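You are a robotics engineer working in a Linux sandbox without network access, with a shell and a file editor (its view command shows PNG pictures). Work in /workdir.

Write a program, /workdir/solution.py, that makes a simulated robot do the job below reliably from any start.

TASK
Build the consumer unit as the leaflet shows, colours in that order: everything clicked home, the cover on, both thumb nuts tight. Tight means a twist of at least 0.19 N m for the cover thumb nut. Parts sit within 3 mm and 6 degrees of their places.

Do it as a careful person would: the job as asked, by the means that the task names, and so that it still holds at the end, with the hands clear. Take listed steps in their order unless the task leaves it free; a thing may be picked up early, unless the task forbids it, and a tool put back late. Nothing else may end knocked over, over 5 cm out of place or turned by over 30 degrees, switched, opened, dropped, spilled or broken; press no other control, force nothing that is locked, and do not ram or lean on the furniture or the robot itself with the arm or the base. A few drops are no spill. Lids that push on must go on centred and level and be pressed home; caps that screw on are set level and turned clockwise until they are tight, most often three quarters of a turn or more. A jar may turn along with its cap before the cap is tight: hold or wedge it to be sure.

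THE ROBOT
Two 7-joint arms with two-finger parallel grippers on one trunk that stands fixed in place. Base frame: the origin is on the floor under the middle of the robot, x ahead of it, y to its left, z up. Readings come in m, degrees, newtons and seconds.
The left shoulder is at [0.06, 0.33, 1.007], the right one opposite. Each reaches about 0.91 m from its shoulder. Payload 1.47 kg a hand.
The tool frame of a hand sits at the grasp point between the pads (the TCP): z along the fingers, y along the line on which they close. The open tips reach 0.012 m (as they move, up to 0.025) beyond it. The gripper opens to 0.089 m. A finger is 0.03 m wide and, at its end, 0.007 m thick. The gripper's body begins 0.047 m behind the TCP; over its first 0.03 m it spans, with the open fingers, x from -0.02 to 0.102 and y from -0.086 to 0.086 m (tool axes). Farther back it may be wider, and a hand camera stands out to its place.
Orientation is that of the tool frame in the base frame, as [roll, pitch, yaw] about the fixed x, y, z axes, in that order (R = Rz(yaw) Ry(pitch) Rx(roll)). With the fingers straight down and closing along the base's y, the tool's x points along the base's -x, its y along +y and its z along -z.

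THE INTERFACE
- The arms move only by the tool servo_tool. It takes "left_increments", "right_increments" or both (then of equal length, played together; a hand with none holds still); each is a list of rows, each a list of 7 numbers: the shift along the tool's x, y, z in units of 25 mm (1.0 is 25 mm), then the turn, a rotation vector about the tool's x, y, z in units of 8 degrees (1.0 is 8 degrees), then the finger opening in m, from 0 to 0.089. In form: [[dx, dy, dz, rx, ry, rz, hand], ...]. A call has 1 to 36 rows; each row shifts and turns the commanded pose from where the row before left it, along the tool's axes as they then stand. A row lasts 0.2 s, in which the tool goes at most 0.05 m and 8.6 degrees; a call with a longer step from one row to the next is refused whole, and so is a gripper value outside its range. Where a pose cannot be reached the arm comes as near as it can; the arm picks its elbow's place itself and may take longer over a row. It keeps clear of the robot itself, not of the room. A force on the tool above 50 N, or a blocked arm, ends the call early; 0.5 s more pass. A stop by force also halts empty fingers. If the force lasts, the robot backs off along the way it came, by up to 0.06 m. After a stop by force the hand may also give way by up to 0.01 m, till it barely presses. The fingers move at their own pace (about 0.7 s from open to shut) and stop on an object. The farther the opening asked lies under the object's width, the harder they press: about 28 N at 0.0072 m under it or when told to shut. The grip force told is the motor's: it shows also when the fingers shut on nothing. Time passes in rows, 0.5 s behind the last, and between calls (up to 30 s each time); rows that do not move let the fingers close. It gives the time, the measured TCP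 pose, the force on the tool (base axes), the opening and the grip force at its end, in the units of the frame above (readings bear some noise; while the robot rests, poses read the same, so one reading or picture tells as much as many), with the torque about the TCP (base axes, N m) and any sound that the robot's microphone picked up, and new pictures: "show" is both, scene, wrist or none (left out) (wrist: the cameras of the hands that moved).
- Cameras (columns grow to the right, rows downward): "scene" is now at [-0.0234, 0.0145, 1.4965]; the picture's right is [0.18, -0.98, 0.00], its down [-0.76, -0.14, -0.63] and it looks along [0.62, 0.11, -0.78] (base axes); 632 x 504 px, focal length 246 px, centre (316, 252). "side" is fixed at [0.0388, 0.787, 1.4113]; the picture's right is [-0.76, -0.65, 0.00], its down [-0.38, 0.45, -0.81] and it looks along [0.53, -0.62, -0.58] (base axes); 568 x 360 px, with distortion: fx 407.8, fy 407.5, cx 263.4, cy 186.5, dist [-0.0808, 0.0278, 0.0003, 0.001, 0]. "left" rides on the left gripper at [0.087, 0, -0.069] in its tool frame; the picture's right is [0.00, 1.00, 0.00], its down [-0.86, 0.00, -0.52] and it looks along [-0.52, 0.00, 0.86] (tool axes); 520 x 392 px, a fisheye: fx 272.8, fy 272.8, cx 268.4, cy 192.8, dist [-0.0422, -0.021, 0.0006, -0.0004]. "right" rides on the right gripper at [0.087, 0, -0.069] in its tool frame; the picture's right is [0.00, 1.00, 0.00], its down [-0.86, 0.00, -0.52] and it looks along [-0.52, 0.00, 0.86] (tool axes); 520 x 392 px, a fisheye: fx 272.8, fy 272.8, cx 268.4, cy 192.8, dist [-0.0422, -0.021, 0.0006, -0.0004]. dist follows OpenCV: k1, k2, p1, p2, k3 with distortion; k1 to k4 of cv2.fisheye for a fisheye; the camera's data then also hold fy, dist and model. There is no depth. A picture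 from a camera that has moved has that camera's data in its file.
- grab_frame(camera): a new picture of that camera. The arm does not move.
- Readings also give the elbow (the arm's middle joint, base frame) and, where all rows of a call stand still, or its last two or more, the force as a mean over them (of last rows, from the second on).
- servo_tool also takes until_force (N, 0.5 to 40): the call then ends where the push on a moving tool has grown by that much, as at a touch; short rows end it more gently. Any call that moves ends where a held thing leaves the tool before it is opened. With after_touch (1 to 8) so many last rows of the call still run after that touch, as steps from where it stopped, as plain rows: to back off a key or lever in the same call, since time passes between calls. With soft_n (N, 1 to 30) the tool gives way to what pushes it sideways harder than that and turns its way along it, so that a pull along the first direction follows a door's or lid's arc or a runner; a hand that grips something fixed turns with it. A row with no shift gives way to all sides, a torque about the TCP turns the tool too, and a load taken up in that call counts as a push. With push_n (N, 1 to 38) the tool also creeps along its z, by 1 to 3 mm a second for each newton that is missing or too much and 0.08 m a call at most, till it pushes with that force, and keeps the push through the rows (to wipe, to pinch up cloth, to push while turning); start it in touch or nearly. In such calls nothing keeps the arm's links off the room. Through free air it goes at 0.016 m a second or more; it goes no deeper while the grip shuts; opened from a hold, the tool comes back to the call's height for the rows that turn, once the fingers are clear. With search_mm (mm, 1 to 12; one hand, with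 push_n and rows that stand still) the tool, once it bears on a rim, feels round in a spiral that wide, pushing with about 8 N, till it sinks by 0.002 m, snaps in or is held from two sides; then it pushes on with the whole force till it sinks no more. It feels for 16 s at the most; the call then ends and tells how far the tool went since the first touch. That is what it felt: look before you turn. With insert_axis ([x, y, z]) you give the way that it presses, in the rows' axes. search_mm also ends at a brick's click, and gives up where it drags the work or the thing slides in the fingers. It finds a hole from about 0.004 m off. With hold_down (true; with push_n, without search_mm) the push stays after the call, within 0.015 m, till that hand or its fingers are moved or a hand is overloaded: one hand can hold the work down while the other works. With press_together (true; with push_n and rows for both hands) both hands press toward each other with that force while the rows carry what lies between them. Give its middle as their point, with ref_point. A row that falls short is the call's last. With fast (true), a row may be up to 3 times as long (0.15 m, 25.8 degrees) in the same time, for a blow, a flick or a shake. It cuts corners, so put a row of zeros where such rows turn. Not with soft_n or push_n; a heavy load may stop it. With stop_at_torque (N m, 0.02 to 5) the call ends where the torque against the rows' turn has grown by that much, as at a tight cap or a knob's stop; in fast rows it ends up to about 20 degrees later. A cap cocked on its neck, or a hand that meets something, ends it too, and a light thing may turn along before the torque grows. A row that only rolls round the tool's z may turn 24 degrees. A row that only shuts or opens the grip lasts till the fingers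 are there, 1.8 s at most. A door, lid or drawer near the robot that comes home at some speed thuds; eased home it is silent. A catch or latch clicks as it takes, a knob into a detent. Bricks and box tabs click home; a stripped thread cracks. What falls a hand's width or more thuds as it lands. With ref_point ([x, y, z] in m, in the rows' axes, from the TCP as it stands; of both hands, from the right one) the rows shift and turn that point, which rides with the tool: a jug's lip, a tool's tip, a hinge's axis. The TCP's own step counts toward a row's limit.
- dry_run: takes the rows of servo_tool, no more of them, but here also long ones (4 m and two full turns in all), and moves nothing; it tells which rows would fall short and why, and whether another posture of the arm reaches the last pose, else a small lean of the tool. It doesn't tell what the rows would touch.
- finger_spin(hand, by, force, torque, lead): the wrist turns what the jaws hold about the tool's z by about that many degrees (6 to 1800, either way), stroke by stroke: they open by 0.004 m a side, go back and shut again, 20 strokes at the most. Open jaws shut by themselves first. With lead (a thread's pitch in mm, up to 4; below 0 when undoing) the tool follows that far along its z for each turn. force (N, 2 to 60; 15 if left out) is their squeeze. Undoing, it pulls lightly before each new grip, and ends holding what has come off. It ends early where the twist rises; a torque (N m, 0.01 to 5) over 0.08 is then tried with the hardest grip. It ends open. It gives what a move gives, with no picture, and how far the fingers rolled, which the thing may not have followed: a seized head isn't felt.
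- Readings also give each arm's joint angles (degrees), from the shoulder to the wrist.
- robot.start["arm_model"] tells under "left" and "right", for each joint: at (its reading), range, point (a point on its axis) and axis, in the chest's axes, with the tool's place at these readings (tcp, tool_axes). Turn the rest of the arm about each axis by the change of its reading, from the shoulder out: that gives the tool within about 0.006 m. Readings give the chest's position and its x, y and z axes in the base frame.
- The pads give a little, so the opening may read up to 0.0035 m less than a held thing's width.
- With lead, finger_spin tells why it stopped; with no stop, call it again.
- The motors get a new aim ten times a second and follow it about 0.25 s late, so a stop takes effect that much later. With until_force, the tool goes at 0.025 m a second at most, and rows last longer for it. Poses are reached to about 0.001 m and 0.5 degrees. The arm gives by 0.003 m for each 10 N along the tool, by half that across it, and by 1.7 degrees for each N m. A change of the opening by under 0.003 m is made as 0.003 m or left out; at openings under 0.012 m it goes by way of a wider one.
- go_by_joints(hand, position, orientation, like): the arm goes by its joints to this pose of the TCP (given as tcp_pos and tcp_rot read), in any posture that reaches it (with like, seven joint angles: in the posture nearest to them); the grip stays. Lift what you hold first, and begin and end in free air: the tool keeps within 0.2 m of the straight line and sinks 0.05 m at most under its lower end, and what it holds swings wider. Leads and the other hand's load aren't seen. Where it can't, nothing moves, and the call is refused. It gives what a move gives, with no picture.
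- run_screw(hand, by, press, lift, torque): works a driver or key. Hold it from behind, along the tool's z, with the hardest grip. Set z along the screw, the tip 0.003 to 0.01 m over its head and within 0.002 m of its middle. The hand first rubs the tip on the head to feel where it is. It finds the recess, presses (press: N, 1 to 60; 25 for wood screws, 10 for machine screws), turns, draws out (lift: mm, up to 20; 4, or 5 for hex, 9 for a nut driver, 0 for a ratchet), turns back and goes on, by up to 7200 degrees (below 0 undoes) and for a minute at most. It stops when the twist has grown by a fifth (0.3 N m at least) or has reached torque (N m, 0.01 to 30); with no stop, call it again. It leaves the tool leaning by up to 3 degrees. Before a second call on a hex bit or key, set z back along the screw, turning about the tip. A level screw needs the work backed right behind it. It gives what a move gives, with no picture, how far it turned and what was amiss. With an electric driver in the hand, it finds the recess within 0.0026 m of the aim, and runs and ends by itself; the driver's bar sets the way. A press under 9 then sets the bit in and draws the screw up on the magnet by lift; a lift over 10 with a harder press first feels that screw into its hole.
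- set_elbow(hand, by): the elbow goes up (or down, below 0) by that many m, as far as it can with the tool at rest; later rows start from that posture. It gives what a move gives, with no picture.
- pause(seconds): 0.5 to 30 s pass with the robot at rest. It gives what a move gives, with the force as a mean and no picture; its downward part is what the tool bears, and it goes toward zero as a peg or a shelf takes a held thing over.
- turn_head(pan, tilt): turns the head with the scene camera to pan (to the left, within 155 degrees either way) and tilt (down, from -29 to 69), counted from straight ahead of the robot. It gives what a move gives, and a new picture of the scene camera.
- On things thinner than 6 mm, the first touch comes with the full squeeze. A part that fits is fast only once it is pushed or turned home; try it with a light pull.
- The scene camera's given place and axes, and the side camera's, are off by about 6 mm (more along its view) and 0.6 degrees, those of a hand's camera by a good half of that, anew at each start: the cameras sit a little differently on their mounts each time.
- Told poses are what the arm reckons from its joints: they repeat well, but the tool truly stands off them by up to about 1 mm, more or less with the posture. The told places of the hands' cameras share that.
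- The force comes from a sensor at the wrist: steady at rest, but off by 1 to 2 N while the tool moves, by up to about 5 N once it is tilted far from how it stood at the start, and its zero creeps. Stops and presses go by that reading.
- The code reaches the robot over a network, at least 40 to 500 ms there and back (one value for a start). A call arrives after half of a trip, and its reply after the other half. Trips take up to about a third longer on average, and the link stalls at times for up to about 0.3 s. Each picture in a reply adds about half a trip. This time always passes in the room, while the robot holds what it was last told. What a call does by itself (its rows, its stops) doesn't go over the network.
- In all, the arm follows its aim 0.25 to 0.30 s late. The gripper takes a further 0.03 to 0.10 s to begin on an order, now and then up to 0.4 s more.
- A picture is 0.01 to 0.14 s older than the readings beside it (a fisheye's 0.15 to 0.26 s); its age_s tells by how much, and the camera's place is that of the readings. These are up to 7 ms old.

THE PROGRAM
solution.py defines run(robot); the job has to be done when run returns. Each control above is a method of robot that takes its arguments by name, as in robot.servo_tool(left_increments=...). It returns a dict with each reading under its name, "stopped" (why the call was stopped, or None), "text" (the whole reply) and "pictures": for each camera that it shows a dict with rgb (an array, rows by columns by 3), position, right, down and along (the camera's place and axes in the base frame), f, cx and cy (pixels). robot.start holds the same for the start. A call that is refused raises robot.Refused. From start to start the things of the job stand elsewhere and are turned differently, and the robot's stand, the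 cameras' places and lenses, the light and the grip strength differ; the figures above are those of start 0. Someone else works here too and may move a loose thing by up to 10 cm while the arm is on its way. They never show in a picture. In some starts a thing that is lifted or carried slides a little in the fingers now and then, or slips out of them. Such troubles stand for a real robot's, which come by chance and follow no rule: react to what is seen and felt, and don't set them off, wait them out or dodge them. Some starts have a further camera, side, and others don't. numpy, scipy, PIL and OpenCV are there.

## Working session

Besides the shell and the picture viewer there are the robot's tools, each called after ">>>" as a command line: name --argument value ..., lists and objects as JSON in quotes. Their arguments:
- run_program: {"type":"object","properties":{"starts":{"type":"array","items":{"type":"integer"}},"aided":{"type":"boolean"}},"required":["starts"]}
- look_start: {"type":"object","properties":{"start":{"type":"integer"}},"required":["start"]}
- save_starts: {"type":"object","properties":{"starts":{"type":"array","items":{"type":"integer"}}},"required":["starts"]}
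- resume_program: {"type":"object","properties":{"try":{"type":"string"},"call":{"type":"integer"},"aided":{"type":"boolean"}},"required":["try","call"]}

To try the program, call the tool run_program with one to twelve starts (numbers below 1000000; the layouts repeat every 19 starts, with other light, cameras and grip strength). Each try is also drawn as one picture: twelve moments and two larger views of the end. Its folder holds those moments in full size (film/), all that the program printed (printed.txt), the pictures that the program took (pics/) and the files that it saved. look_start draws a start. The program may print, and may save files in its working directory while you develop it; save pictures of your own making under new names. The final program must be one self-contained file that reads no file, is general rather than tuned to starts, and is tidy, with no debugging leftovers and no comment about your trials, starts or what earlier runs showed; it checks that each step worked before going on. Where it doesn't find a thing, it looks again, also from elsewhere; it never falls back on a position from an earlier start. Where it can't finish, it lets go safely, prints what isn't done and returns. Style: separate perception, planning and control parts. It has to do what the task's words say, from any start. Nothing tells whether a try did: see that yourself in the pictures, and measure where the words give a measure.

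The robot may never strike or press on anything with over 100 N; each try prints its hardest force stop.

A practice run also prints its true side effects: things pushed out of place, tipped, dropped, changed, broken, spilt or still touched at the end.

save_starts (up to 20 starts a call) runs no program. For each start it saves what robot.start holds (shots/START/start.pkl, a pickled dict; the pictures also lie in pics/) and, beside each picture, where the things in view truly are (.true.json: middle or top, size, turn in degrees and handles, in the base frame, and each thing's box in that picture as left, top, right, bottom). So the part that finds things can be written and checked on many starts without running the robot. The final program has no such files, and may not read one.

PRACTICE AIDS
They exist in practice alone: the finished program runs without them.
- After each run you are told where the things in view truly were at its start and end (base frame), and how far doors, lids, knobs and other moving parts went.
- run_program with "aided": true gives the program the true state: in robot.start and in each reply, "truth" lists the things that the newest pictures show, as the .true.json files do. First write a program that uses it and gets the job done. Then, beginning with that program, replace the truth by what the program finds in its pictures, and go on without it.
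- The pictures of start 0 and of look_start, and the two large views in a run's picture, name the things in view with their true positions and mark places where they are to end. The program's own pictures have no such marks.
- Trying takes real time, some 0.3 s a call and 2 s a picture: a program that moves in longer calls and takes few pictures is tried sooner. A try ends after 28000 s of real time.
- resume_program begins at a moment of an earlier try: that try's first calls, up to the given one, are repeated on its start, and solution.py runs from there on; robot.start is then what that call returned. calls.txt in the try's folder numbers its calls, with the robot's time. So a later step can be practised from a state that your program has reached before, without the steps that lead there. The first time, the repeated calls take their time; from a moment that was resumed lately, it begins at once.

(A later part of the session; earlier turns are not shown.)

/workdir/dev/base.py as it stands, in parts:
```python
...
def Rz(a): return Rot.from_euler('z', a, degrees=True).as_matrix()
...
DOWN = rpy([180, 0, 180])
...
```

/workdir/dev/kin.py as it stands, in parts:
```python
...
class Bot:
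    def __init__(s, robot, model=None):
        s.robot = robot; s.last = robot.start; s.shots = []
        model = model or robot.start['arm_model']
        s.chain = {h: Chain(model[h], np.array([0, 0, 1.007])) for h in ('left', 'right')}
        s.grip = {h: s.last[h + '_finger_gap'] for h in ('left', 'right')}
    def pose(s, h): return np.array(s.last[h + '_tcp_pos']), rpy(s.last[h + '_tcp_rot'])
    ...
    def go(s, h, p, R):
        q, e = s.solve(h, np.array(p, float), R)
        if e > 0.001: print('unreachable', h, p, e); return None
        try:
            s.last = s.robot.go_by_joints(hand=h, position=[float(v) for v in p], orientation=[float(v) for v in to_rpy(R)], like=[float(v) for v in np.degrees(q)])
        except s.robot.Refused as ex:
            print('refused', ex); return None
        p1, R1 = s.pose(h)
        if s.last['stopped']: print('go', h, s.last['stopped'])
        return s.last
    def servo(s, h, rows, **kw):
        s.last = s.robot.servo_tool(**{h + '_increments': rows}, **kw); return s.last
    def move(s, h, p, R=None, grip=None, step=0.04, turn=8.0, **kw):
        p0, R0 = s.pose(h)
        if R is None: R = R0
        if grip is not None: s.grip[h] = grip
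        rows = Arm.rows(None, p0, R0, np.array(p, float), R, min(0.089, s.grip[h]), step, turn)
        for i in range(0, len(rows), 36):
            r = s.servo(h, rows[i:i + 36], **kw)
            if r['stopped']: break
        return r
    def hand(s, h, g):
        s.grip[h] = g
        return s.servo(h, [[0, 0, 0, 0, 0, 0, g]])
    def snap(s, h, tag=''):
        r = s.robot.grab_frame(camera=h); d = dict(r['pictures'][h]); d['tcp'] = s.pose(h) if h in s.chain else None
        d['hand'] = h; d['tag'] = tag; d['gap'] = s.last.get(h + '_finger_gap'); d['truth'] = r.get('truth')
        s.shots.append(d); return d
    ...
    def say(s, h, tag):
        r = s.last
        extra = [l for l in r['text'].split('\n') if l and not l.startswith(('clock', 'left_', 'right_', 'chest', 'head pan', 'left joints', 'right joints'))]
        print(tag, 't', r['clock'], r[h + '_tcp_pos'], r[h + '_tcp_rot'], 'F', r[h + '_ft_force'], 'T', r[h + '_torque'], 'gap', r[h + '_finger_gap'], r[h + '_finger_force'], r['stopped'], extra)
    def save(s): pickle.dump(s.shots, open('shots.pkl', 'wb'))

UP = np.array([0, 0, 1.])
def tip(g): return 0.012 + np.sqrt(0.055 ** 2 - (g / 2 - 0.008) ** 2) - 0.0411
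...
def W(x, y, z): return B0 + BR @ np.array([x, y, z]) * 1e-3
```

>>> run_program --starts '[0]' --aided true

```text
start 0: the program ran to its end; ended at 91 s after 64 calls; force stops 0; side effects: none; picture: runs/008_start0/film.png
truly, at the start (base frame, m): consumer unit cover middle [0.676, 0.468, 0.761], turned -16.0 degrees; main switch module middle [0.856, -0.231, 0.758], turned 140.0 degrees; surge module middle [0.746, -0.321, 0.749], turned -78.0 degrees; earth leakage module middle [0.598, -0.272, 0.758], turned -102.0 degrees; purple breaker middle [0.654, -0.14, 0.778], turned -91.0 degrees; purple breaker middle [0.598, -0.038, 0.778], turned -103.0 degrees; blue breaker middle [0.769, -0.136, 0.778], turned -99.0 degrees; yellow breaker middle [0.705, -0.194, 0.778], turned -99.0 degrees; green breaker middle [0.585, -0.102, 0.778], turned -95.0 degrees; green breaker middle [0.535, -0.146, 0.778], turned -89.0 degrees; neutral bar middle [0.558, 0.076, 0.747], turned -169.0 degrees; earth bar middle [0.524, 0.243, 0.747], turned -156.0 degrees; cable grommet middle [0.51, -0.212, 0.751], turned -174.0 degrees; cable grommet middle [0.502, 0.157, 0.751], turned 69.0 degrees; blanking plate middle [0.649, -0.352, 0.75], turned 117.0 degrees; cover thumb nut middle [0.458, 0.388, 0.747], turned 21.0 degrees
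truly, at the end (base frame, m): consumer unit cover middle [0.676, 0.468, 0.761], turned -16.0 degrees; main switch module middle [0.856, -0.231, 0.758], turned 140.0 degrees; surge module middle [0.746, -0.321, 0.749], turned -78.0 degrees; earth leakage module middle [0.598, -0.272, 0.758], turned -102.0 degrees; purple breaker middle [0.654, -0.14, 0.778], turned -91.0 degrees; purple breaker middle [0.683, 0.152, 0.793], turned -90.0 degrees; blue breaker middle [0.769, -0.136, 0.778], turned -99.0 degrees; yellow breaker middle [0.705, -0.194, 0.778], turned -99.0 degrees; green breaker middle [0.585, -0.102, 0.778], turned -95.0 degrees; green breaker middle [0.535, -0.146, 0.778], turned -89.0 degrees; neutral bar middle [0.558, 0.076, 0.747], turned -169.0 degrees; earth bar middle [0.541, 0.318, 0.747], turned -155.0 degrees; cable grommet middle [0.51, -0.212, 0.751], turned -174.0 degrees; cable grommet middle [0.621, 0.165, 0.756], turned 69.0 degrees; blanking plate middle [0.649, -0.352, 0.75], turned 117.0 degrees; cover thumb nut middle [0.458, 0.388, 0.747], turned 21.0 degrees
se now lies on the row's line, as far along as the tool got"]
push t 77.7 [0.6831, 0.1458, 0.838] [-180.0, -0.3, 90.3] F [0.3, 0.3, 0.4] T [-0.03, 0.08, -0.03] gap 0.0448 24.5 stopped in row 5 (left hand): the force on the tool changed by as much as was asked; the commanded pose now lies on the row's line, as far along as the tool got ["stopped in row 5 (left hand): the force on the tool changed by as much as was asked; the commanded pose now lies on the row's line, as far along as the tool got"]
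push t 79.4 [0.6831, 0.1458, 0.838] [180.0, -0.3, 90.4] F [0.6, 0.5, 0.5] T [-0.05, 0.1, 0.0] gap 0.0448 24.7 stopped in row 5 (left hand): the force on the tool changed by as much as was asked; the commanded pose now lies on the row's line, as far along as the tool got ["stopped in row 5 (left hand): the force on the tool changed by as much as was asked; the commanded pose now lies on the row's line, as far along as the tool got"]
push t 81.1 [0.683, 0.1461, 0.838] [180.0, 0.1, 90.1] F [0.6, 0.3, 0.2] T [-0.02, 0.06, 0.01] gap 0.0448 24.4 stopped in row 6 (left hand): the force on the tool changed by as much as was asked; the commanded pose now lies on the row's line, as far along as the tool got ["stopped in row 6 (left hand): the force on the tool changed by as much as was asked; the commanded pose now lies on the row's line, as far along as the tool got"]
push t 82.7 [0.6831, 0.1461, 0.838] [180.0, 0.1, 90.1] F [0.4, 0.4, 0.5] T [-0.02, 0.1, 0.0] gap 0.0448 24.4 stopped in row 5 (left hand): the force on the tool changed by as much as was asked; the commanded pose now lies on the row's line, as far along as the tool got ["stopped in row 5 (left hand): the force on the tool changed by as much as was asked; the commanded pose now lies on the row's line, as far along as the tool got"]
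push t 84.3 [0.6831, 0.1461, 0.838] [180.0, 0.1, 90.1] F [0.5, 0.5, 0.5] T [-0.03, 0.08, 0.02] gap 0.0448 25.0 stopped in row 5 (left hand): the force on the tool changed by as much as was asked; the commanded pose now lies on the row's line, as far along as the tool got ["stopped in row 5 (left hand): the force on the tool changed by as much as was asked; the commanded pose now lies on the row's line, as far along as the tool got"]
push30 t 86.9 [0.6834, 0.1466, 0.8282] [180.0, 0.0, 90.2] F [-13.2, 4.9, 27.1] T [0.17, 0.4, 0.11] gap 0.0448 25.0 None ['heard: snap']
open t 89.2 [0.6833, 0.1467, 0.8282] [180.0, 0.1, 90.2] F [0.4, 0.3, 0.0] T [-0.05, 0.07, 0.0] gap 0.0605 0.0 None []
```

```bash
cd /workdir; cut -c1-330 $(ls -d runs/* | tail -1)/printed.txt
```

```text
above t 9.8 [0.5003, 0.3293, 0.7557] [180.0, 0.0, 90.3] F [0.2, 0.2, 0.1] T [-0.03, 0.02, 0.0] gap 0.0889 0.1 None []
touch 0.7520 t 12.2 [0.5, 0.3304, 0.7526] [180.0, 0.0, 90.3] F [0.1, -0.1, 0.3] T [-0.01, 0.02, 0.01] gap 0.0889 0.0 stopped in row 9 (left hand): the force on the tool changed by as much as was asked; the commanded pose now lies on the row's line, as far along as the tool got ["stopped in row 9 (left hand): the force on the too
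above t 15.0 [0.5009, 0.3304, 0.7627] [180.0, 0.0, 89.8] F [0.3, 0.3, 0.1] T [-0.05, 0.04, 0.02] gap 0.07 0.0 None []
touch 0.7588 t 17.2 [0.5003, 0.3307, 0.7592] [180.0, 0.0, 89.8] F [0.0, 0.2, 0.4] T [-0.04, 0.0, 0.0] gap 0.07 0.1 stopped in row 8 (left hand): the force on the tool changed by as much as was asked; the commanded pose now lies on the row's line, as far along as the tool got ["stopped in row 8 (left hand): the force on the tool 
above t 20.0 [0.5004, 0.3297, 0.7678] [-180.0, 0.0, 89.8] F [0.2, 0.1, -0.1] T [-0.03, 0.03, 0.0] gap 0.0448 0.1 None []
touch 0.7640 t 22.2 [0.5, 0.3295, 0.7637] [-180.0, 0.0, 89.8] F [0.1, 0.2, 0.3] T [-0.04, 0.01, 0.01] gap 0.0448 0.1 stopped in row 8 (left hand): the force on the tool changed by as much as was asked; the commanded pose now lies on the row's line, as far along as the tool got ["stopped in row 8 (left hand): the force on the too
above t 24.9 [0.4993, 0.3303, 0.7699] [179.9, 0.0, 89.8] F [0.2, 0.0, -0.1] T [-0.01, 0.03, 0.0] gap 0.0199 0.1 None []
touch 0.7659 t 27.1 [0.5001, 0.3299, 0.7655] [179.9, 0.0, 89.8] F [0.1, 0.1, 0.2] T [-0.02, 0.01, 0.0] gap 0.0199 0.1 stopped in row 8 (left hand): the force on the tool changed by as much as was asked; the commanded pose now lies on the row's line, as far along as the tool got ["stopped in row 8 (left hand): the force on the to
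at t 32.9 [0.5025, 0.157, 0.775] [180.0, -0.1, 89.8] F [0.0, 0.3, -0.1] T [-0.04, 0.01, 0.01] gap 0.0448 0.1 None []
grip t 34.6 [0.5024, 0.1565, 0.7747] [180.0, -0.1, 89.8] F [0.0, 0.3, -0.2] T [-0.03, 0.01, 0.0] gap 0.0269 27.2 None []
over t 38.9 [0.6231, 0.1659, 0.7877] [179.6, -0.2, 90.1] F [7.5, 0.3, 3.4] T [-0.07, -0.08, 0.1] gap 0.0269 26.8 None []
push t 41.0 [0.6235, 0.166, 0.7848] [179.5, -0.2, 89.9] F [1.0, 0.0, 0.2] T [-0.03, 0.04, 0.01] gap 0.0269 27.1 stopped in row 7 (left hand): the force on the tool changed by as much as was asked; the commanded pose now lies on the row's line, as far along as the tool got ["stopped in row 7 (left hand): the force on the tool cha
push t 42.8 [0.6238, 0.1658, 0.7839] [179.6, -0.2, 89.9] F [1.1, 0.3, 0.5] T [-0.05, 0.04, 0.0] gap 0.0269 27.0 stopped in row 6 (left hand): the force on the tool changed by as much as was asked; the commanded pose now lies on the row's line, as far along as the tool got ["stopped in row 6 (left hand): the force on the tool cha
push t 44.5 [0.6238, 0.1658, 0.7839] [179.6, -0.2, 89.9] F [1.1, 0.4, 0.5] T [-0.04, 0.03, 0.0] gap 0.0269 26.8 stopped in row 6 (left hand): the force on the tool changed by as much as was asked; the commanded pose now lies on the row's line, as far along as the tool got ["stopped in row 6 (left hand): the force on the tool cha
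push t 46.3 [0.624, 0.1658, 0.7837] [-180.0, -0.1, 89.9] F [1.7, 0.3, 0.5] T [-0.03, 0.03, 0.0] gap 0.0269 27.1 stopped in row 6 (left hand): the force on the tool changed by as much as was asked; the commanded pose now lies on the row's line, as far along as the tool got ["stopped in row 6 (left hand): the force on the tool cha
push t 48.0 [0.624, 0.1658, 0.7837] [179.9, -0.1, 89.9] F [1.6, 0.5, 0.4] T [-0.05, 0.05, 0.0] gap 0.0269 26.4 stopped in row 6 (left hand): the force on the tool changed by as much as was asked; the commanded pose now lies on the row's line, as far along as the tool got ["stopped in row 6 (left hand): the force on the tool chan
push t 49.7 [0.624, 0.1657, 0.7837] [179.9, -0.1, 89.9] F [1.6, 0.4, 0.6] T [-0.03, 0.05, -0.01] gap 0.0269 27.2 stopped in row 6 (left hand): the force on the tool changed by as much as was asked; the commanded pose now lies on the row's line, as far along as the tool got ["stopped in row 6 (left hand): the force on the tool ch
push t 51.4 [0.624, 0.1657, 0.7837] [179.9, -0.1, 89.9] F [1.6, 0.4, 0.6] T [-0.03, 0.06, -0.01] gap 0.0269 27.3 stopped in row 6 (left hand): the force on the tool changed by as much as was asked; the commanded pose now lies on the row's line, as far along as the tool got ["stopped in row 6 (left hand): the force on the tool ch
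push t 53.1 [0.624, 0.1656, 0.7837] [179.9, -0.1, 89.9] F [1.7, 0.4, 0.5] T [-0.03, 0.05, -0.01] gap 0.0269 27.2 stopped in row 6 (left hand): the force on the tool changed by as much as was asked; the commanded pose now lies on the row's line, as far along as the tool got ["stopped in row 6 (left hand): the force on the tool ch
push30 t 55.7 [0.6242, 0.1657, 0.7833] [-179.2, 0.0, 90.1] F [-11.9, 5.6, 30.3] T [0.02, 0.97, -0.19] gap 0.0269 27.7 None []
open t 57.6 [0.6247, 0.1659, 0.7832] [-179.0, 0.0, 90.1] F [2.9, 0.4, -0.3] T [-0.03, 0.01, 0.03] gap 0.0395 0.1 None []
grip t 63.8 [0.5959, -0.0434, 0.8142] [-179.9, 0.1, 77.1] F [0.7, 0.1, 0.0] T [-0.03, 0.1, 0.01] gap 0.0448 25.1 None []
over t 70.5 [0.6826, 0.1465, 0.8433] [180.0, -0.3, 90.5] F [0.4, 0.2, -1.1] T [-0.03, 0.07, 0.0] gap 0.0448 24.6 None []
push t 73.0 [0.6831, 0.1459, 0.8382] [180.0, -0.3, 90.5] F [0.6, 0.3, 0.0] T [-0.05, 0.06, 0.01] gap 0.0448 24.2 stopped in row 9 (left hand): the force on the tool changed by as much as was asked; the commanded pose now lies on the row's line, as far along as the tool got ["stopped in row 9 (left hand): the force on the tool ch
push t 74.7 [0.6831, 0.1459, 0.8381] [180.0, -0.3, 90.5] F [0.5, 0.4, 0.3] T [-0.04, 0.09, 0.0] gap 0.0448 24.8 stopped in row 6 (left hand): the force on the tool changed by as much as was asked; the commanded pose now lies on the row's line, as far along as the tool got ["stopped in row 6 (left hand): the force on the tool cha
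push t 76.2 [0.6831, 0.1459, 0.838] [-180.0, -0.3, 90.2] F [0.3, 0.4, 0.4] T [-0.04, 0.09, -0.07] gap 0.0448 24.3 stopped in row 4 (left hand): the force on the tool changed by as much as was asked; the commanded pose now lies on the row's line, as far along as the tool got ["stopped in row 4 (left hand): the force on the tool c
push t 77.7 [0.6831, 0.1458, 0.838] [-180.0, -0.3, 90.3] F [0.3, 0.3, 0.4] T [-0.03, 0.08, -0.03] gap 0.0448 24.5 stopped in row 5 (left hand): the force on the tool changed by as much as was asked; the commanded pose now lies on the row's line, as far along as the tool got ["stopped in row 5 (left hand): the force on the tool c
push t 79.4 [0.6831, 0.1458, 0.838] [180.0, -0.3, 90.4] F [0.6, 0.5, 0.5] T [-0.05, 0.1, 0.0] gap 0.0448 24.7 stopped in row 5 (left hand): the force on the tool changed by as much as was asked; the commanded pose now lies on the row's line, as far along as the tool got ["stopped in row 5 (left hand): the force on the tool chang
push t 81.1 [0.683, 0.1461, 0.838] [180.0, 0.1, 90.1] F [0.6, 0.3, 0.2] T [-0.02, 0.06, 0.01] gap 0.0448 24.4 stopped in row 6 (left hand): the force on the tool changed by as much as was asked; the commanded pose now lies on the row's line, as far along as the tool got ["stopped in row 6 (left hand): the force on the tool chang
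push t 82.7 [0.6831, 0.1461, 0.838] [180.0, 0.1, 90.1] F [0.4, 0.4, 0.5] T [-0.02, 0.1, 0.0] gap 0.0448 24.4 stopped in row 5 (left hand): the force on the tool changed by as much as was asked; the commanded pose now lies on the row's line, as far along as the tool got ["stopped in row 5 (left hand): the force on the tool change
push t 84.3 [0.6831, 0.1461, 0.838] [180.0, 0.1, 90.1] F [0.5, 0.5, 0.5] T [-0.03, 0.08, 0.02] gap 0.0448 25.0 stopped in row 5 (left hand): the force on the tool changed by as much as was asked; the commanded pose now lies on the row's line, as far along as the tool got ["stopped in row 5 (left hand): the force on the tool chan
push30 t 86.9 [0.6834, 0.1466, 0.8282] [180.0, 0.0, 90.2] F [-13.2, 4.9, 27.1] T [0.17, 0.4, 0.11] gap 0.0448 25.0 None ['heard: snap']
open t 89.2 [0.6833, 0.1467, 0.8282] [180.0, 0.1, 90.2] F [0.4, 0.3, 0.0] T [-0.05, 0.07, 0.0] gap 0.0605 0.0 None []
```

```bash
cd /workdir; python3 - <<'EOF'
s=open('dev/kin.py').read()
s=s.replace("r[h + '_finger_force'], r['stopped'], extra)","r[h + '_finger_force'], (r['stopped'] or '')[:60], [e[:200] for e in extra if e != r['stopped']])")
open('dev/kin.py','w').write(s)
EOF
cat > dev/e6.py <<'EOF'
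def run(robot):
    b = Bot(robot); h = 'left'
    b.go('right', [0.40, -0.40, 1.0], Rz(-60) @ DOWN)
    R = Rz(-90) @ DOWN
    def probe(t, R, offs, z0, z1, F):
        for dx, dy in offs:
            o = BR @ np.array([dx, dy, 0]) * 1e-3
            b.move(h, t + o + z0 * UP, R); b.move(h, t + o + z0 * UP, R)
            p0 = b.pose(h)[0]
            r = b.move(h, t + o + z1 * UP, R, step=0.001, until_force=F)
            print((dx, dy), 'start', np.round(BR.T @ (p0 - t) * 1e3, 1), 'end', np.round(BR.T @ (b.pose(h)[0] - t) * 1e3, 1), np.round(BR.T @ r[h + '_ft_force'], 1), [l for l in r['text'].split('\n') if 'heard' in l])
            p = b.pose(h)[0]; b.move(h, [p[0], p[1], t[2] + z0], R)
    R = Rz(0) @ DOWN
    g = np.array([0.5026 + 0.005, 0.1574, 0.74 + 0.009 + tip(0.027)])
    b.hand(h, 0.045); b.go(h, g + 0.05 * UP, R); b.move(h, g, R)
    b.hand(h, 0.019); b.move(h, g + 0.08 * UP, R)
    t = W(-30, -70, 9.5) + tip(0.027) * UP
    b.move(h, t + 0.08 * UP, R); b.move(h, t + 0.012 * UP, R)
    probe(t, R, [(k, 0) for k in (4, 3, 2, 1, -4, -3, -2, -1)] + [(0, k) for k in (3, 2, 1, -2, -1, 0)], 0.011, -0.004, 4)
    b.move(h, t + 0.008 * UP, R)
    for F in (6, 10, 15, 20, 30):
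        b.last = b.servo(h, [[0, 0, 0, 0, 0, 0, 0.019]] * 6, push_n=F); b.say(h, 'push%d %s' % (F, np.round(BR.T @ (b.pose(h)[0] - t) * 1e3, 1)))
    b.hand(h, 0.04); b.say(h, 'open'); b.move(h, t + 0.1 * UP, R); b.snap(h, 'after')
    Rb = Rz(-103); c = np.array([0.598, -0.0373, 0.74])
    G = Rz(0) @ DOWN
    g = c + Rb @ np.array([0.007, 0, 0.0505 + tip(0.045)])
    b.hand(h, 0.06); b.go(h, g + 0.07 * UP, Rb @ G); b.move(h, g, Rb @ G)
    b.hand(h, 0.036); b.say(h, 'grip'); b.move(h, g + 0.1 * UP)
    t = W(-18 + 7, -12, 14.5 + 50.5) + tip(0.045) * UP; R = BR @ G
    b.move(h, t + 0.08 * UP, R); b.move(h, t + 0.018 * UP, R)
    probe(t, R, [(k, 0) for k in (6, 4, 3, 2, 1, -4, -3, -2, -1)] + [(0, k) for k in (4, 3, 2, 1, -4, -3, -2, -1, 0)], 0.016, -0.004, 4)
    b.move(h, t + 0.011 * UP, R)
    for F in (6, 10, 15, 20, 25, 30):
        b.last = b.servo(h, [[0, 0, 0, 0, 0, 0, 0.036]] * 6, push_n=F); b.say(h, 'push%d %s' % (F, np.round(BR.T @ (b.pose(h)[0] - t) * 1e3, 1)))
    b.hand(h, 0.06); b.say(h, 'open'); b.move(h, t + 0.1 * UP, R); b.snap(h, 'after')
    print([t for t in b.shots[-1]['truth'] if 'purple' in t['name'] or 'grommet' in t['name']])
    b.save()
EOF
cat dev/base.py dev/kin.py dev/e6.py > solution.py
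```

```text
(no output)
```

>>> run_program --starts '[0]' --aided true

```text
start 0: the program ran to its end; ended at 215 s after 162 calls; force stops 0; side effects: none; picture: runs/009_start0/film.png
truly, at the start (base frame, m): consumer unit cover middle [0.676, 0.468, 0.761], turned -16.0 degrees; main switch module middle [0.856, -0.231, 0.758], turned 140.0 degrees; surge module middle [0.746, -0.321, 0.749], turned -78.0 degrees; earth leakage module middle [0.598, -0.272, 0.758], turned -102.0 degrees; purple breaker middle [0.654, -0.14, 0.778], turned -91.0 degrees; purple breaker middle [0.598, -0.038, 0.778], turned -103.0 degrees; blue breaker middle [0.769, -0.136, 0.778], turned -99.0 degrees; yellow breaker middle [0.705, -0.194, 0.778], turned -99.0 degrees; green breaker middle [0.585, -0.102, 0.778], turned -95.0 degrees; green breaker middle [0.535, -0.146, 0.778], turned -89.0 degrees; neutral bar middle [0.558, 0.076, 0.747], turned -169.0 degrees; earth bar middle [0.524, 0.243, 0.747], turned -156.0 degrees; cable grommet middle [0.51, -0.212, 0.751], turned -174.0 degrees; cable grommet middle [0.502, 0.157, 0.751], turned 69.0 degrees; blanking plate middle [0.649, -0.352, 0.75], turned 117.0 degrees; cover thumb nut middle [0.458, 0.388, 0.747], turned 21.0 degrees
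truly, at the end (base frame, m): consumer unit cover middle [0.676, 0.468, 0.761], turned -16.0 degrees; main switch module middle [0.856, -0.231, 0.758], turned 140.0 degrees; surge module middle [0.746, -0.321, 0.749], turned -78.0 degrees; earth leakage module middle [0.598, -0.272, 0.758], turned -102.0 degrees; purple breaker middle [0.654, -0.14, 0.778], turned -91.0 degrees; purple breaker middle [0.683, 0.152, 0.793], turned -91.0 degrees; blue breaker middle [0.769, -0.136, 0.778], turned -99.0 degrees; yellow breaker middle [0.705, -0.194, 0.778], turned -99.0 degrees; green breaker middle [0.585, -0.102, 0.778], turned -95.0 degrees; green breaker middle [0.535, -0.146, 0.778], turned -89.0 degrees; neutral bar middle [0.558, 0.076, 0.747], turned -169.0 degrees; earth bar middle [0.524, 0.243, 0.747], turned -156.0 degrees; cable grommet middle [0.51, -0.212, 0.751], turned -174.0 degrees; cable grommet middle [0.62, 0.165, 0.752], turned 69.0 degrees; blanking plate middle [0.649, -0.352, 0.75], turned 117.0 degrees; cover thumb nut middle [0.458, 0.388, 0.747], turned 21.0 degrees
[ 1.5 -0.5  9.6] [-0.1  0.6 -0.7] []
(-4, 0) start [-3.7  0.3 16.2] end [-4.5 -0.   8.3] [-0.6  0.9 -0.1] []
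(-3, 0) start [-3.1 -0.2 16.5] end [-2.9  0.4  8.4] [-0.2  0.8  0. ] []
(-2, 0) start [-2.2 -0.5 15.1] end [-2.2  0.3  8.3] [-0.4  0.5 -0.2] []
(-1, 0) start [-1.   0.2 15.7] end [-0.6 -0.  10. ] [-0.2  0.8 -0.8] []
(0, 4) start [-0.3  4.  15. ] end [0.3 4.1 8.4] [-0.4  0.3  0. ] []
(0, 3) start [ 0.2  2.7 15. ] end [0.4 3.1 8.4] [-0.4  0.4  0.3] []
(0, 2) start [ 0.4  1.4 16.3] end [ 0.3  0.1 10.4] [-0.5 -2.5  0.8] []
(0, 1) start [ 0.1  0.6 14.5] end [ 0.2  0.4 11. ] [-0.  -1.4 -0.7] []
(0, -4) start [-0.3 -3.1 16.1] end [-0.  -3.3  8.3] [-0.2  0.2  0.1] []
(0, -3) start [-0.4 -3.1 16.5] end [-0.3 -2.6  8.4] [-0.2  0.3 -0.3] []
(0, -2) start [ 1.  -1.7 15.8] end [ 0.5 -0.9 11.6] [-0.1  1.2 -1. ] []
(0, -1) start [-0.  -1.  16.4] end [ 0.3 -0.3  9.9] [ 0.   0.7 -0.1] []
(0, 0) start [-0.8 -0.1 15. ] end [-0.7 -0.1  9.7] [-0.1  0.3 -0.4] []
push6 [ 0.6 -0.3  8.8] t 202.8 [0.683, 0.146, 0.8378] [-179.9, 0.4, 89.7] F [-1.4, 0.4, 4.3] T [-0.01, 0.19, 0.04] gap 0.0451 24.3  []
push10 [ 0.2 -0.1  6.4] t 204.6 [0.6832, 0.1464, 0.8354] [-180.0, 0.2, 89.7] F [-4.0, 1.8, 8.8] T [0.08, 0.27, 0.02] gap 0.0451 24.3  []
push15 [ 0.7 -0.   3.6] t 206.5 [0.6833, 0.1459, 0.8326] [-180.0, 0.2, 89.7] F [-6.9, 1.7, 14.2] T [0.14, 0.41, 0.04] gap 0.0451 24.0  []
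push20 [ 0.6 -0.  -0.9] t 208.3 [0.6833, 0.146, 0.8281] [-180.0, 0.2, 89.8] F [-11.6, 3.7, 19.8] T [0.17, 0.51, 0.02] gap 0.0451 24.4  ['heard: snap']
push25 [ 0.5 -0.  -0.9] t 210.1 [0.6833, 0.1461, 0.8281] [-180.0, 0.3, 89.8] F [-12.1, 3.3, 21.8] T [0.13, 0.26, 0.13] gap 0.0451 24.7  []
push30 [ 0.5  0.1 -0.9] t 211.9 [0.6834, 0.1461, 0.8281] [-180.0, 0.2, 89.8] F [-17.5, 4.5, 28.8] T [0.24, 0.3, 0.1] gap 0.0451 24.6  []
open t 214.0 [0.6832, 0.1461, 0.828] [-180.0, 0.3, 89.8] F [0.1, 0.3, -0.3] T [-0.05, 0.02, 0.01] gap 0.0605 0.0  []
[{'name': 'purple breaker', 'centre': [0.654, -0.14, 0.778], 'size': [0.018, 0.082, 0.077], 'yaw': -91.0, 'tilt': 0, 'foot_top_z': [0.74, 0.817]}, {'name': 'purple breaker', 'centre': [0.683, 0.152, 0.793], 'size': [0.018, 0.082, 0.077], 'yaw': -91.0, 'tilt': 0, 'foot_top_z': [0.754, 0.831]}, {'name': 'cable grommet', 'centre': [0.51, -0.212, 0.751], 'size': [0.027, 0.027, 0.022], 'yaw': -174.0, 'tilt': 0, 'foot_top_z': [0.74, 0.762]}, {'name': 'cable grommet', 'centre': [0.62, 0.165, 0.752], 'size': [0.027, 0.027, 0.022], 'yaw': 69.0, 'tilt': 0, 'foot_top_z': [0.741, 0.763]}]
```

```bash
cd /workdir; cut -c1-200 $(ls -d runs/* | tail -1)/printed.txt | head -42
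```

```text
(4, 0) start [ 4.1 -0.4 11.5] end [4.2 0.1 7.1] [-0.1  0.4  0.2] []
(3, 0) start [ 2.7 -0.6 11.3] end [ 2.8 -0.4  7. ] [-0.1  0.3  0.3] []
(2, 0) start [ 2.9 -0.8 10.9] end [1.9 0.2 7.1] [0.1 0.3 0.2] []
(1, 0) start [ 0.8 -0.4 10.5] end [0.6 0.2 6.1] [-0.5 -0.1  0.1] []
(-4, 0) start [-4.   0.  11.2] end [-4.3  0.1  7.4] [-0.3  0.3  0.1] []
(-3, 0) start [-1.9  0.5 11.6] end [-3.3  0.3  7.3] [-0.1  0.1  0.1] []
(-2, 0) start [-1.1  0.3 11.4] end [-1.5  0.7  6.6] [0.7 0.5 0.1] []
(-1, 0) start [-0.8  0.6 10.7] end [-0.4  0.3  6. ] [-0.2 -0.1  0. ] []
(0, 3) start [-0.   3.7 11. ] end [-0.3  3.8  7.5] [-0.2  0.3  0.2] []
(0, 2) start [ 0.1  1.6 11.2] end [0.2 2.  7. ] [0.  0.5 0.3] []
(0, 1) start [-0.   0.7 11.4] end [0.2 1.  6.3] [-0.1  0.5 -0.1] []
(0, -2) start [ 0.6 -1.9 10.9] end [ 0.3 -1.1  5.8] [-0.5  0.9  0.2] []
(0, -1) start [ 0.4  0.  11.9] end [ 0.1 -0.9  4.9] [-0.5  1.2 -0.6] []
(0, 0) start [-0.  -0.2 11.4] end [-0.2  0.   1.3] [-0.3  0.5  0.6] []
push6 [0.2 0.2 1.2] t 81.0 [0.6255, 0.1653, 0.7763] [179.8, -0.1, 179.8] F [-3.4, 1.3, 7.8] T [0.02, 0.18, 0.0] gap 0.0269 26.7  []
push10 [0.2 0.2 1.1] t 82.8 [0.6255, 0.1653, 0.7762] [-179.8, -0.1, 179.8] F [-4.5, 2.2, 9.6] T [0.03, 0.23, 0.0] gap 0.0269 26.7  []
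push15 [-0.1 -0.3  0.1] t 84.7 [0.625, 0.1656, 0.7752] [180.0, -0.1, 179.8] F [-7.6, 3.4, 13.9] T [0.14, 0.3, -0.03] gap 0.0269 27.5  ['heard: snap']
push20 [-0.1 -0.3  0.1] t 86.5 [0.625, 0.1656, 0.7752] [180.0, -0.1, 179.8] F [-10.1, 4.1, 20.5] T [0.17, 0.41, -0.03] gap 0.0269 27.2  []
push30 [-0.  -0.2  0.1] t 88.3 [0.6251, 0.1655, 0.7752] [179.9, -0.1, 179.7] F [-15.0, 5.9, 29.1] T [0.21, 0.53, -0.06] gap 0.0269 27.2  []
open t 90.2 [0.6251, 0.1656, 0.7751] [179.9, -0.2, 179.7] F [0.6, 0.4, -0.1] T [-0.06, 0.09, 0.0] gap 0.0395 0.0  []
grip t 100.9 [0.5962, -0.0441, 0.8144] [-179.9, -0.1, 77.3] F [0.2, 0.7, 1.1] T [-0.08, 0.01, 0.02] gap 0.0451 24.4  []
(6, 0) start [ 6.3 -0.  15.3] end [6.4 0.4 8.5] [-0.4  0.4  0.1] []
(4, 0) start [ 4.1  0.3 16.2] end [4.4 0.4 8.2] [-0.4  0.6  0.1] []
(3, 0) start [ 3.3 -0.5 16.2] end [ 3.4 -0.1  8.3] [-0.4  0.8 -0.1] []
(2, 0) start [ 1.8  0.5 15.8] end [ 1.3 -0.   7.4] [-1.   0.4  0.2] []
(1, 0) start [ 1.3 -0.1 16.6] end [ 1.5 -0.5  9.6] [-0.1  0.6 -0.7] []
(-4, 0) start [-3.7  0.3 16.2] end [-4.5 -0.   8.3] [-0.6  0.9 -0.1] []
(-3, 0) start [-3.1 -0.2 16.5] end [-2.9  0.4  8.4] [-0.2  0.8  0. ] []
(-2, 0) start [-2.2 -0.5 15.1] end [-2.2  0.3  8.3] [-0.4  0.5 -0.2] []
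(-1, 0) start [-1.   0.2 15.7] end [-0.6 -0.  10. ] [-0.2  0.8 -0.8] []
(0, 4) start [-0.3  4.  15. ] end [0.3 4.1 8.4] [-0.4  0.3  0. ] []
(0, 3) start [ 0.2  2.7 15. ] end [0.4 3.1 8.4] [-0.4  0.4  0.3] []
(0, 2) start [ 0.4  1.4 16.3] end [ 0.3  0.1 10.4] [-0.5 -2.5  0.8] []
(0, 1) start [ 0.1  0.6 14.5] end [ 0.2  0.4 11. ] [-0.  -1.4 -0.7] []
(0, -4) start [-0.3 -3.1 16.1] end [-0.  -3.3  8.3] [-0.2  0.2  0.1] []
(0, -3) start [-0.4 -3.1 16.5] end [-0.3 -2.6  8.4] [-0.2  0.3 -0.3] []
(0, -2) start [ 1.  -1.7 15.8] end [ 0.5 -0.9 11.6] [-0.1  1.2 -1. ] []
(0, -1) start [-0.  -1.  16.4] end [ 0.3 -0.3  9.9] [ 0.   0.7 -0.1] []
(0, 0) start [-0.8 -0.1 15. ] end [-0.7 -0.1  9.7] [-0.1  0.3 -0.4] []
push6 [ 0.6 -0.3  8.8] t 202.8 [0.683, 0.146, 0.8378] [-179.9, 0.4, 89.7] F [-1.4, 0.4, 4.3] T [-0.01, 0.19, 0.04] gap 0.0451 24.3  []
push10 [ 0.2 -0.1  6.4] t 204.6 [0.6832, 0.1464, 0.8354] [-180.0, 0.2, 89.7] F [-4.0, 1.8, 8.8] T [0.08, 0.27, 0.02] gap 0.0451 24.3  []
push15 [ 0.7 -0.   3.6] t 206.5 [0.6833, 0.1459, 0.8326] [-180.0, 0.2, 89.7] F [-6.9, 1.7, 14.2] T [0.14, 0.41, 0.04] gap 0.0451 24.0  []
```

```bash
cd /workdir; cat > dev/e7.py <<'EOF'
def run(robot):
    b = Bot(robot); h = 'left'
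    def tr(name):
        return [(t['centre'], t['yaw'], t['tilt'], t['foot_top_z']) for t in b.snap('scene')['truth'] if name in t['name']]
    b.go('right', [0.40, -0.40, 1.0], Rz(-60) @ DOWN)
    R = Rz(-90) @ DOWN
    b.go(h, [0.62, 0.33, 0.90], R)
    def P(tag): print(tag, np.round((b.pose(h)[0] - [0.62, 0.33, 0.9]) * 1e3, 1), b.last[h + '_tcp_rot'])
    P('go'); b.last = robot.pause(seconds=1); P('pause')
    for k in range(3):
        b.servo(h, [[0, 0.8, 0, 0, 0, 0, 0.089]]); P('+20'); b.last = robot.pause(seconds=1); P('pause')
        b.servo(h, [[0, -0.8, 0, 0, 0, 0, 0.089]]); P('0'); b.servo(h, [[0, 0, 0, 0, 0, 0, 0.089]] * 2); P('zero')
    for k in range(4):
        b.servo(h, [[0, 0.012, 0, 0, 0, 0, 0.089]]); P('+0.3')
    C = Rz(-16.1); c = np.array([0.676, 0.4685, 0.74])
    G = Rz(180) @ DOWN; gp = np.array([0, -0.065, 0.012 + tip(0.06)])
    b.hand(h, 0.078); b.go(h, c + C @ gp + 0.07 * UP, C @ G); b.move(h, c + C @ gp, C @ G); b.say(h, 'at')
    b.hand(h, 0.05); b.say(h, 'grip'); b.move(h, c + C @ gp + 0.04 * UP, C @ G, step=0.01); b.last = robot.pause(seconds=1); b.say(h, 'lifted'); print(tr('unit cover')); b.snap(h, 'A1')
    C = Rz(-90); c = np.array([0.66, 0.47, 0.74])
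    b.move(h, c + C @ gp + 0.04 * UP, C @ G, turn=5); b.move(h, c + C @ gp - 0.005 * UP, C @ G, step=0.003, until_force=4); b.say(h, 'down')
    b.hand(h, 0.078); b.move(h, c + C @ gp + 0.08 * UP); print(tr('unit cover'))
    G = Rz(-90) @ DOWN; gp = np.array([0.131, -0.006, 0.012 + tip(0.028)])
    b.hand(h, 0.046); b.go(h, c + C @ gp + 0.08 * UP, C @ G); b.move(h, c + C @ gp, C @ G); b.say(h, 'at')
    b.hand(h, 0.015); b.say(h, 'grip'); b.move(h, c + C @ gp + 0.12 * UP, C @ G, step=0.01); b.last = robot.pause(seconds=1); b.say(h, 'lifted'); print(tr('unit cover')); b.snap(h, 'A2')
    t = W(0, 0, 25) + BR @ gp
    b.move(h, t + 0.1 * UP, BR @ G, step=0.02); b.move(h, t + 0.03 * UP, BR @ G, step=0.01); b.say(h, 'over'); print(tr('unit cover')); b.snap(h, 'over')
    b.move(h, t - 0.005 * UP, BR @ G, step=0.002, until_force=6); b.say(h, 'down'); print(t, tr('unit cover'))
    b.hand(h, 0.046); b.move(h, t + 0.08 * UP); print(tr('unit cover')); b.snap(h, 'on')
    b.save()
EOF
cat dev/base.py dev/kin.py dev/e7.py > solution.py
```

```text
(no output)
```

>>> run_program --starts '[0]' --aided true

```text
start 0: the program ran to its end; ended at 70 s after 50 calls; force stops 0; side effects: none; picture: runs/010_start0/film.png
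truly, at the start (base frame, m): consumer unit cover middle [0.676, 0.468, 0.761], turned -16.0 degrees; main switch module middle [0.856, -0.231, 0.758], turned 140.0 degrees; surge module middle [0.746, -0.321, 0.749], turned -78.0 degrees; earth leakage module middle [0.598, -0.272, 0.758], turned -102.0 degrees; purple breaker middle [0.654, -0.14, 0.778], turned -91.0 degrees; purple breaker middle [0.598, -0.038, 0.778], turned -103.0 degrees; blue breaker middle [0.769, -0.136, 0.778], turned -99.0 degrees; yellow breaker middle [0.705, -0.194, 0.778], turned -99.0 degrees; green breaker middle [0.585, -0.102, 0.778], turned -95.0 degrees; green breaker middle [0.535, -0.146, 0.778], turned -89.0 degrees; neutral bar middle [0.558, 0.076, 0.747], turned -169.0 degrees; earth bar middle [0.524, 0.243, 0.747], turned -156.0 degrees; cable grommet middle [0.51, -0.212, 0.751], turned -174.0 degrees; cable grommet middle [0.502, 0.157, 0.751], turned 69.0 degrees; blanking plate middle [0.649, -0.352, 0.75], turned 117.0 degrees; cover thumb nut middle [0.458, 0.388, 0.747], turned 21.0 degrees
truly, at the end (base frame, m): consumer unit cover middle [0.694, 0.134, 0.788], turned -90.0 degrees; main switch module middle [0.856, -0.231, 0.758], turned 140.0 degrees; surge module middle [0.746, -0.321, 0.749], turned -78.0 degrees; earth leakage module middle [0.598, -0.272, 0.758], turned -102.0 degrees; purple breaker middle [0.654, -0.14, 0.778], turned -91.0 degrees; purple breaker middle [0.598, -0.038, 0.778], turned -103.0 degrees; blue breaker middle [0.769, -0.136, 0.778], turned -99.0 degrees; yellow breaker middle [0.705, -0.194, 0.778], turned -99.0 degrees; green breaker middle [0.585, -0.102, 0.778], turned -95.0 degrees; green breaker middle [0.535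, -0.146, 0.778], turned -89.0 degrees; neutral bar middle [0.558, 0.076, 0.747], turned -169.0 degrees; earth bar middle [0.524, 0.243, 0.747], turned -156.0 degrees; cable grommet middle [0.51, -0.212, 0.751], turned -174.0 degrees; cable grommet middle [0.502, 0.157, 0.751], turned 69.0 degrees; blanking plate middle [0.649, -0.352, 0.75], turned 117.0 degrees; cover thumb nut middle [0.458, 0.388, 0.747], turned 21.0 degrees
go [-0.1 -0.2  0.1] [-179.9, -0.1, 90.0]
pause [0.1 0.  0. ] [-179.9, -0.1, 89.9]
+20 [20.4  0.4  0.3] [-179.8, -0.1, 89.9]
pause [20.3  0.2  0.2] [-179.9, -0.1, 89.9]
0 [ 0.   0.  -0.1] [-180.0, -0.1, 89.9]
zero [ 0.2 -0.1 -0.2] [-179.9, -0.1, 89.9]
+20 [20.   0.  -0.1] [-179.8, -0.1, 89.9]
pause [19.9  0.  -0.3] [-179.9, -0.1, 89.9]
0 [0.  0.1 0. ] [-180.0, -0.1, 89.9]
zero [0.2 0.  0. ] [-179.9, -0.1, 89.9]
+20 [20.2  0.2 -0.1] [-179.8, -0.1, 89.9]
pause [19.9  0.1 -0.3] [-179.9, -0.1, 89.9]
0 [-0.1 -0.1  0.3] [-179.9, -0.1, 89.9]
zero [ 0.2 -0.1  0.2] [-179.9, -0.1, 89.9]
+0.3 [ 0.1 -0.1  0.2] [-179.9, -0.1, 89.9]
+0.3 [ 0.2 -0.1  0.2] [-179.9, -0.1, 89.9]
+0.3 [1.  0.  0.1] [-179.9, -0.1, 89.9]
+0.3 [0.9 0.  0.1] [-179.9, -0.1, 89.9]
at t 30.5 [0.6582, 0.406, 0.7735] [-179.9, -0.1, -16.0] F [0.2, 0.2, 0.2] T [-0.03, 0.02, 0.01] gap 0.078 0.0  []
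grip t 31.8 [0.6575, 0.4059, 0.7727] [180.0, -0.1, -16.0] F [-0.1, 0.8, 0.0] T [-0.07, 0.0, 0.01] gap 0.0595 25.3  []
lifted t 35.1 [0.6587, 0.4061, 0.8135] [-179.7, 0.0, -16.0] F [0.0, 0.2, -3.7] T [-0.25, 0.07, 0.0] gap 0.0595 24.9  []
[([0.677, 0.468, 0.802], -16.0, 0, [0.78, 0.824])]
down t 42.9 [0.5946, 0.4716, 0.7727] [179.9, 0.0, -90.4] F [-0.2, -0.2, -0.2] T [-0.08, 0.39, -0.02] gap 0.0592 25.9 stopped in row 16 (left hand): the force on the tool changed []
[([0.66, 0.47, 0.761], -91.0, 0, [0.74, 0.782])]
at t 50.2 [0.6536, 0.3399, 0.7778] [-179.6, 0.0, -0.2] F [0.4, 0.3, 0.2] T [-0.04, 0.05, 0.0] gap 0.0458 0.0  []
grip t 51.4 [0.6533, 0.34, 0.7774] [179.9, 0.0, -0.2] F [0.3, 0.7, -0.1] T [-0.29, 0.02, -0.04] gap 0.0273 27.8  []
lifted t 56.2 [0.6546, 0.3376, 0.8969] [-179.6, 0.1, 0.5] F [0.5, 0.2, -3.5] T [-0.49, 0.1, 0.0] gap 0.0273 28.3  []
[([0.66, 0.469, 0.881], -90.0, 0, [0.859, 0.904])]
over t 62.8 [0.6887, 0.0056, 0.8335] [179.9, -0.3, 0.1] F [0.2, 0.3, -3.3] T [-0.49, 0.05, 0.0] gap 0.0273 27.8  []
[([0.695, 0.136, 0.817], -90.0, 0, [0.795, 0.838])]
down t 67.2 [0.6893, 0.0035, 0.804] [-179.8, -0.1, 0.5] F [0.9, 0.2, -2.4] T [-0.48, 0.0, -0.06] gap 0.0269 27.8 stopped in row 18 (left hand): the force on the tool changed []
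[0.68964724 0.00459672 0.80257175] [([0.694, 0.134, 0.789], -90.0, 0, [0.766, 0.811])]
[([0.694, 0.134, 0.788], -90.0, 0, [0.766, 0.809])]
```

```bash
cd /workdir; cut -c1-200 $(ls -d runs/* | tail -1)/printed.txt | head -24
```

```text
go [-0.1 -0.2  0.1] [-179.9, -0.1, 90.0]
pause [0.1 0.  0. ] [-179.9, -0.1, 89.9]
+20 [20.4  0.4  0.3] [-179.8, -0.1, 89.9]
pause [20.3  0.2  0.2] [-179.9, -0.1, 89.9]
0 [ 0.   0.  -0.1] [-180.0, -0.1, 89.9]
zero [ 0.2 -0.1 -0.2] [-179.9, -0.1, 89.9]
+20 [20.   0.  -0.1] [-179.8, -0.1, 89.9]
pause [19.9  0.  -0.3] [-179.9, -0.1, 89.9]
0 [0.  0.1 0. ] [-180.0, -0.1, 89.9]
zero [0.2 0.  0. ] [-179.9, -0.1, 89.9]
+20 [20.2  0.2 -0.1] [-179.8, -0.1, 89.9]
pause [19.9  0.1 -0.3] [-179.9, -0.1, 89.9]
0 [-0.1 -0.1  0.3] [-179.9, -0.1, 89.9]
zero [ 0.2 -0.1  0.2] [-179.9, -0.1, 89.9]
+0.3 [ 0.1 -0.1  0.2] [-179.9, -0.1, 89.9]
+0.3 [ 0.2 -0.1  0.2] [-179.9, -0.1, 89.9]
+0.3 [1.  0.  0.1] [-179.9, -0.1, 89.9]
+0.3 [0.9 0.  0.1] [-179.9, -0.1, 89.9]
at t 30.5 [0.6582, 0.406, 0.7735] [-179.9, -0.1, -16.0] F [0.2, 0.2, 0.2] T [-0.03, 0.02, 0.01] gap 0.078 0.0  []
grip t 31.8 [0.6575, 0.4059, 0.7727] [180.0, -0.1, -16.0] F [-0.1, 0.8, 0.0] T [-0.07, 0.0, 0.01] gap 0.0595 25.3  []
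lifted t 35.1 [0.6587, 0.4061, 0.8135] [-179.7, 0.0, -16.0] F [0.0, 0.2, -3.7] T [-0.25, 0.07, 0.0] gap 0.0595 24.9  []
[([0.677, 0.468, 0.802], -16.0, 0, [0.78, 0.824])]
down t 42.9 [0.5946, 0.4716, 0.7727] [179.9, 0.0, -90.4] F [-0.2, -0.2, -0.2] T [-0.08, 0.39, -0.02] gap 0.0592 25.9 stopped in row 16 (left hand): the force on the tool changed []
[([0.66, 0.47, 0.761], -91.0, 0, [0.74, 0.782])]
```

```bash
cd /workdir; tail -5 runs/010_start0/calls.txt; python3 - <<'EOF'
import pickle
d=pickle.load(open('shots/0/start.pkl','rb'))
s=open('dev/kin.py').read()
s=s.replace("model = model or robot.start['arm_model']","model = robot.start.get('arm_model') or MODEL\n        if 'left_tcp_pos' not in s.last: s.last = robot.pause(seconds=0.5)\n        s.cmd = {h: s.pose(h) for h in ('left', 'right')}")
s=s.replace("        p1, R1 = s.pose(h)\n","        s.cmd[h] = (np.array(p, float), R)\n")
s=s.replace("""        s.last = s.robot.servo_tool(**{h + '_increments': rows}, **kw); return s.last""","""        s.last = s.robot.servo_tool(**{h + '_increments': rows}, **kw)
        if s.last['stopped'] or 'push_n' in kw: s.cmd[h] = s.pose(h)
        return s.last""")
s=s.replace("""        p0, R0 = s.pose(h)
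        if R is None: R = R0""","""        p0, R0 = s.cmd[h]
        if R is None: R = R0
        s.cmd[h] = (np.array(p, float), R)""")
s+="\nMODEL = "+repr(d['arm_model'])+"\n"
open('dev/kin.py','w').write(s)
EOF
cat > dev/e8.py <<'EOF'
def run(robot):
    b = Bot(robot); h = 'left'
    def tr(name):
        return [(t['centre'], t['yaw'], t['tilt'], t['foot_top_z']) for t in b.snap('scene')['truth'] if name in t['name']]
    R = Rz(180) @ DOWN
    b.hand(h, 0.02); t = W(0, -60, 67) + tip(0.02) * UP
    b.go(h, t + 0.04 * UP, R); b.move(h, t - 0.004 * UP, R, step=0.002, until_force=4); b.say(h, 'touch %.4f' % t[2])
    b.servo(h, [[0, 0, 0, 0, 0, 0, 0.02]] * 8, push_n=25); b.say(h, 'push'); b.move(h, t + 0.06 * UP, R); print(tr('unit cover'))
    R = Rz(-120) @ DOWN
    g = np.array([0.4577, 0.3884, 0.74 + 0.004 + tip(0.023)])
    b.hand(h, 0.04); b.go(h, g + 0.12 * UP, R); b.move(h, g, R); b.hand(h, 0.015); b.say(h, 'grip'); b.move(h, g + 0.13 * UP, R); b.snap(h, 'held')
    t = W(-120, -72, 67 + 4) + tip(0.023) * UP; print('home', t)
    b.move(h, t + 0.05 * UP, R); b.move(h, t + 0.018 * UP, R); b.snap(h, 'over')
    b.move(h, t, R, step=0.001, until_force=3); b.say(h, 'touch'); print(tr('nut'))
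    b.servo(h, [[0, 0, 0, 0, 0, 0, 0.015]] * 4, push_n=5); b.say(h, 'push')
    for k in range(2):
        b.servo(h, [[0, 0, 0, 0, 0, 2.5, 0.015]] * 4, push_n=5); b.say(h, 'turn')
    b.snap(h, 'turned'); print(tr('nut'))
    for k in range(6):
        b.last = robot.finger_spin(hand=h, by=360, force=20, torque=0.25, lead=1.0); b.say(h, 'spin'); print(tr('nut'))
        if b.last['stopped']: break
    b.snap(h, 'done')
    b.save()
EOF
cat dev/base.py dev/kin.py dev/e8.py > solution.py
```

```text
46 67.3 s grab_frame
47 68.4 s servo_tool
48 69.5 s servo_tool
49 69.6 s grab_frame
50 69.7 s grab_frame
```

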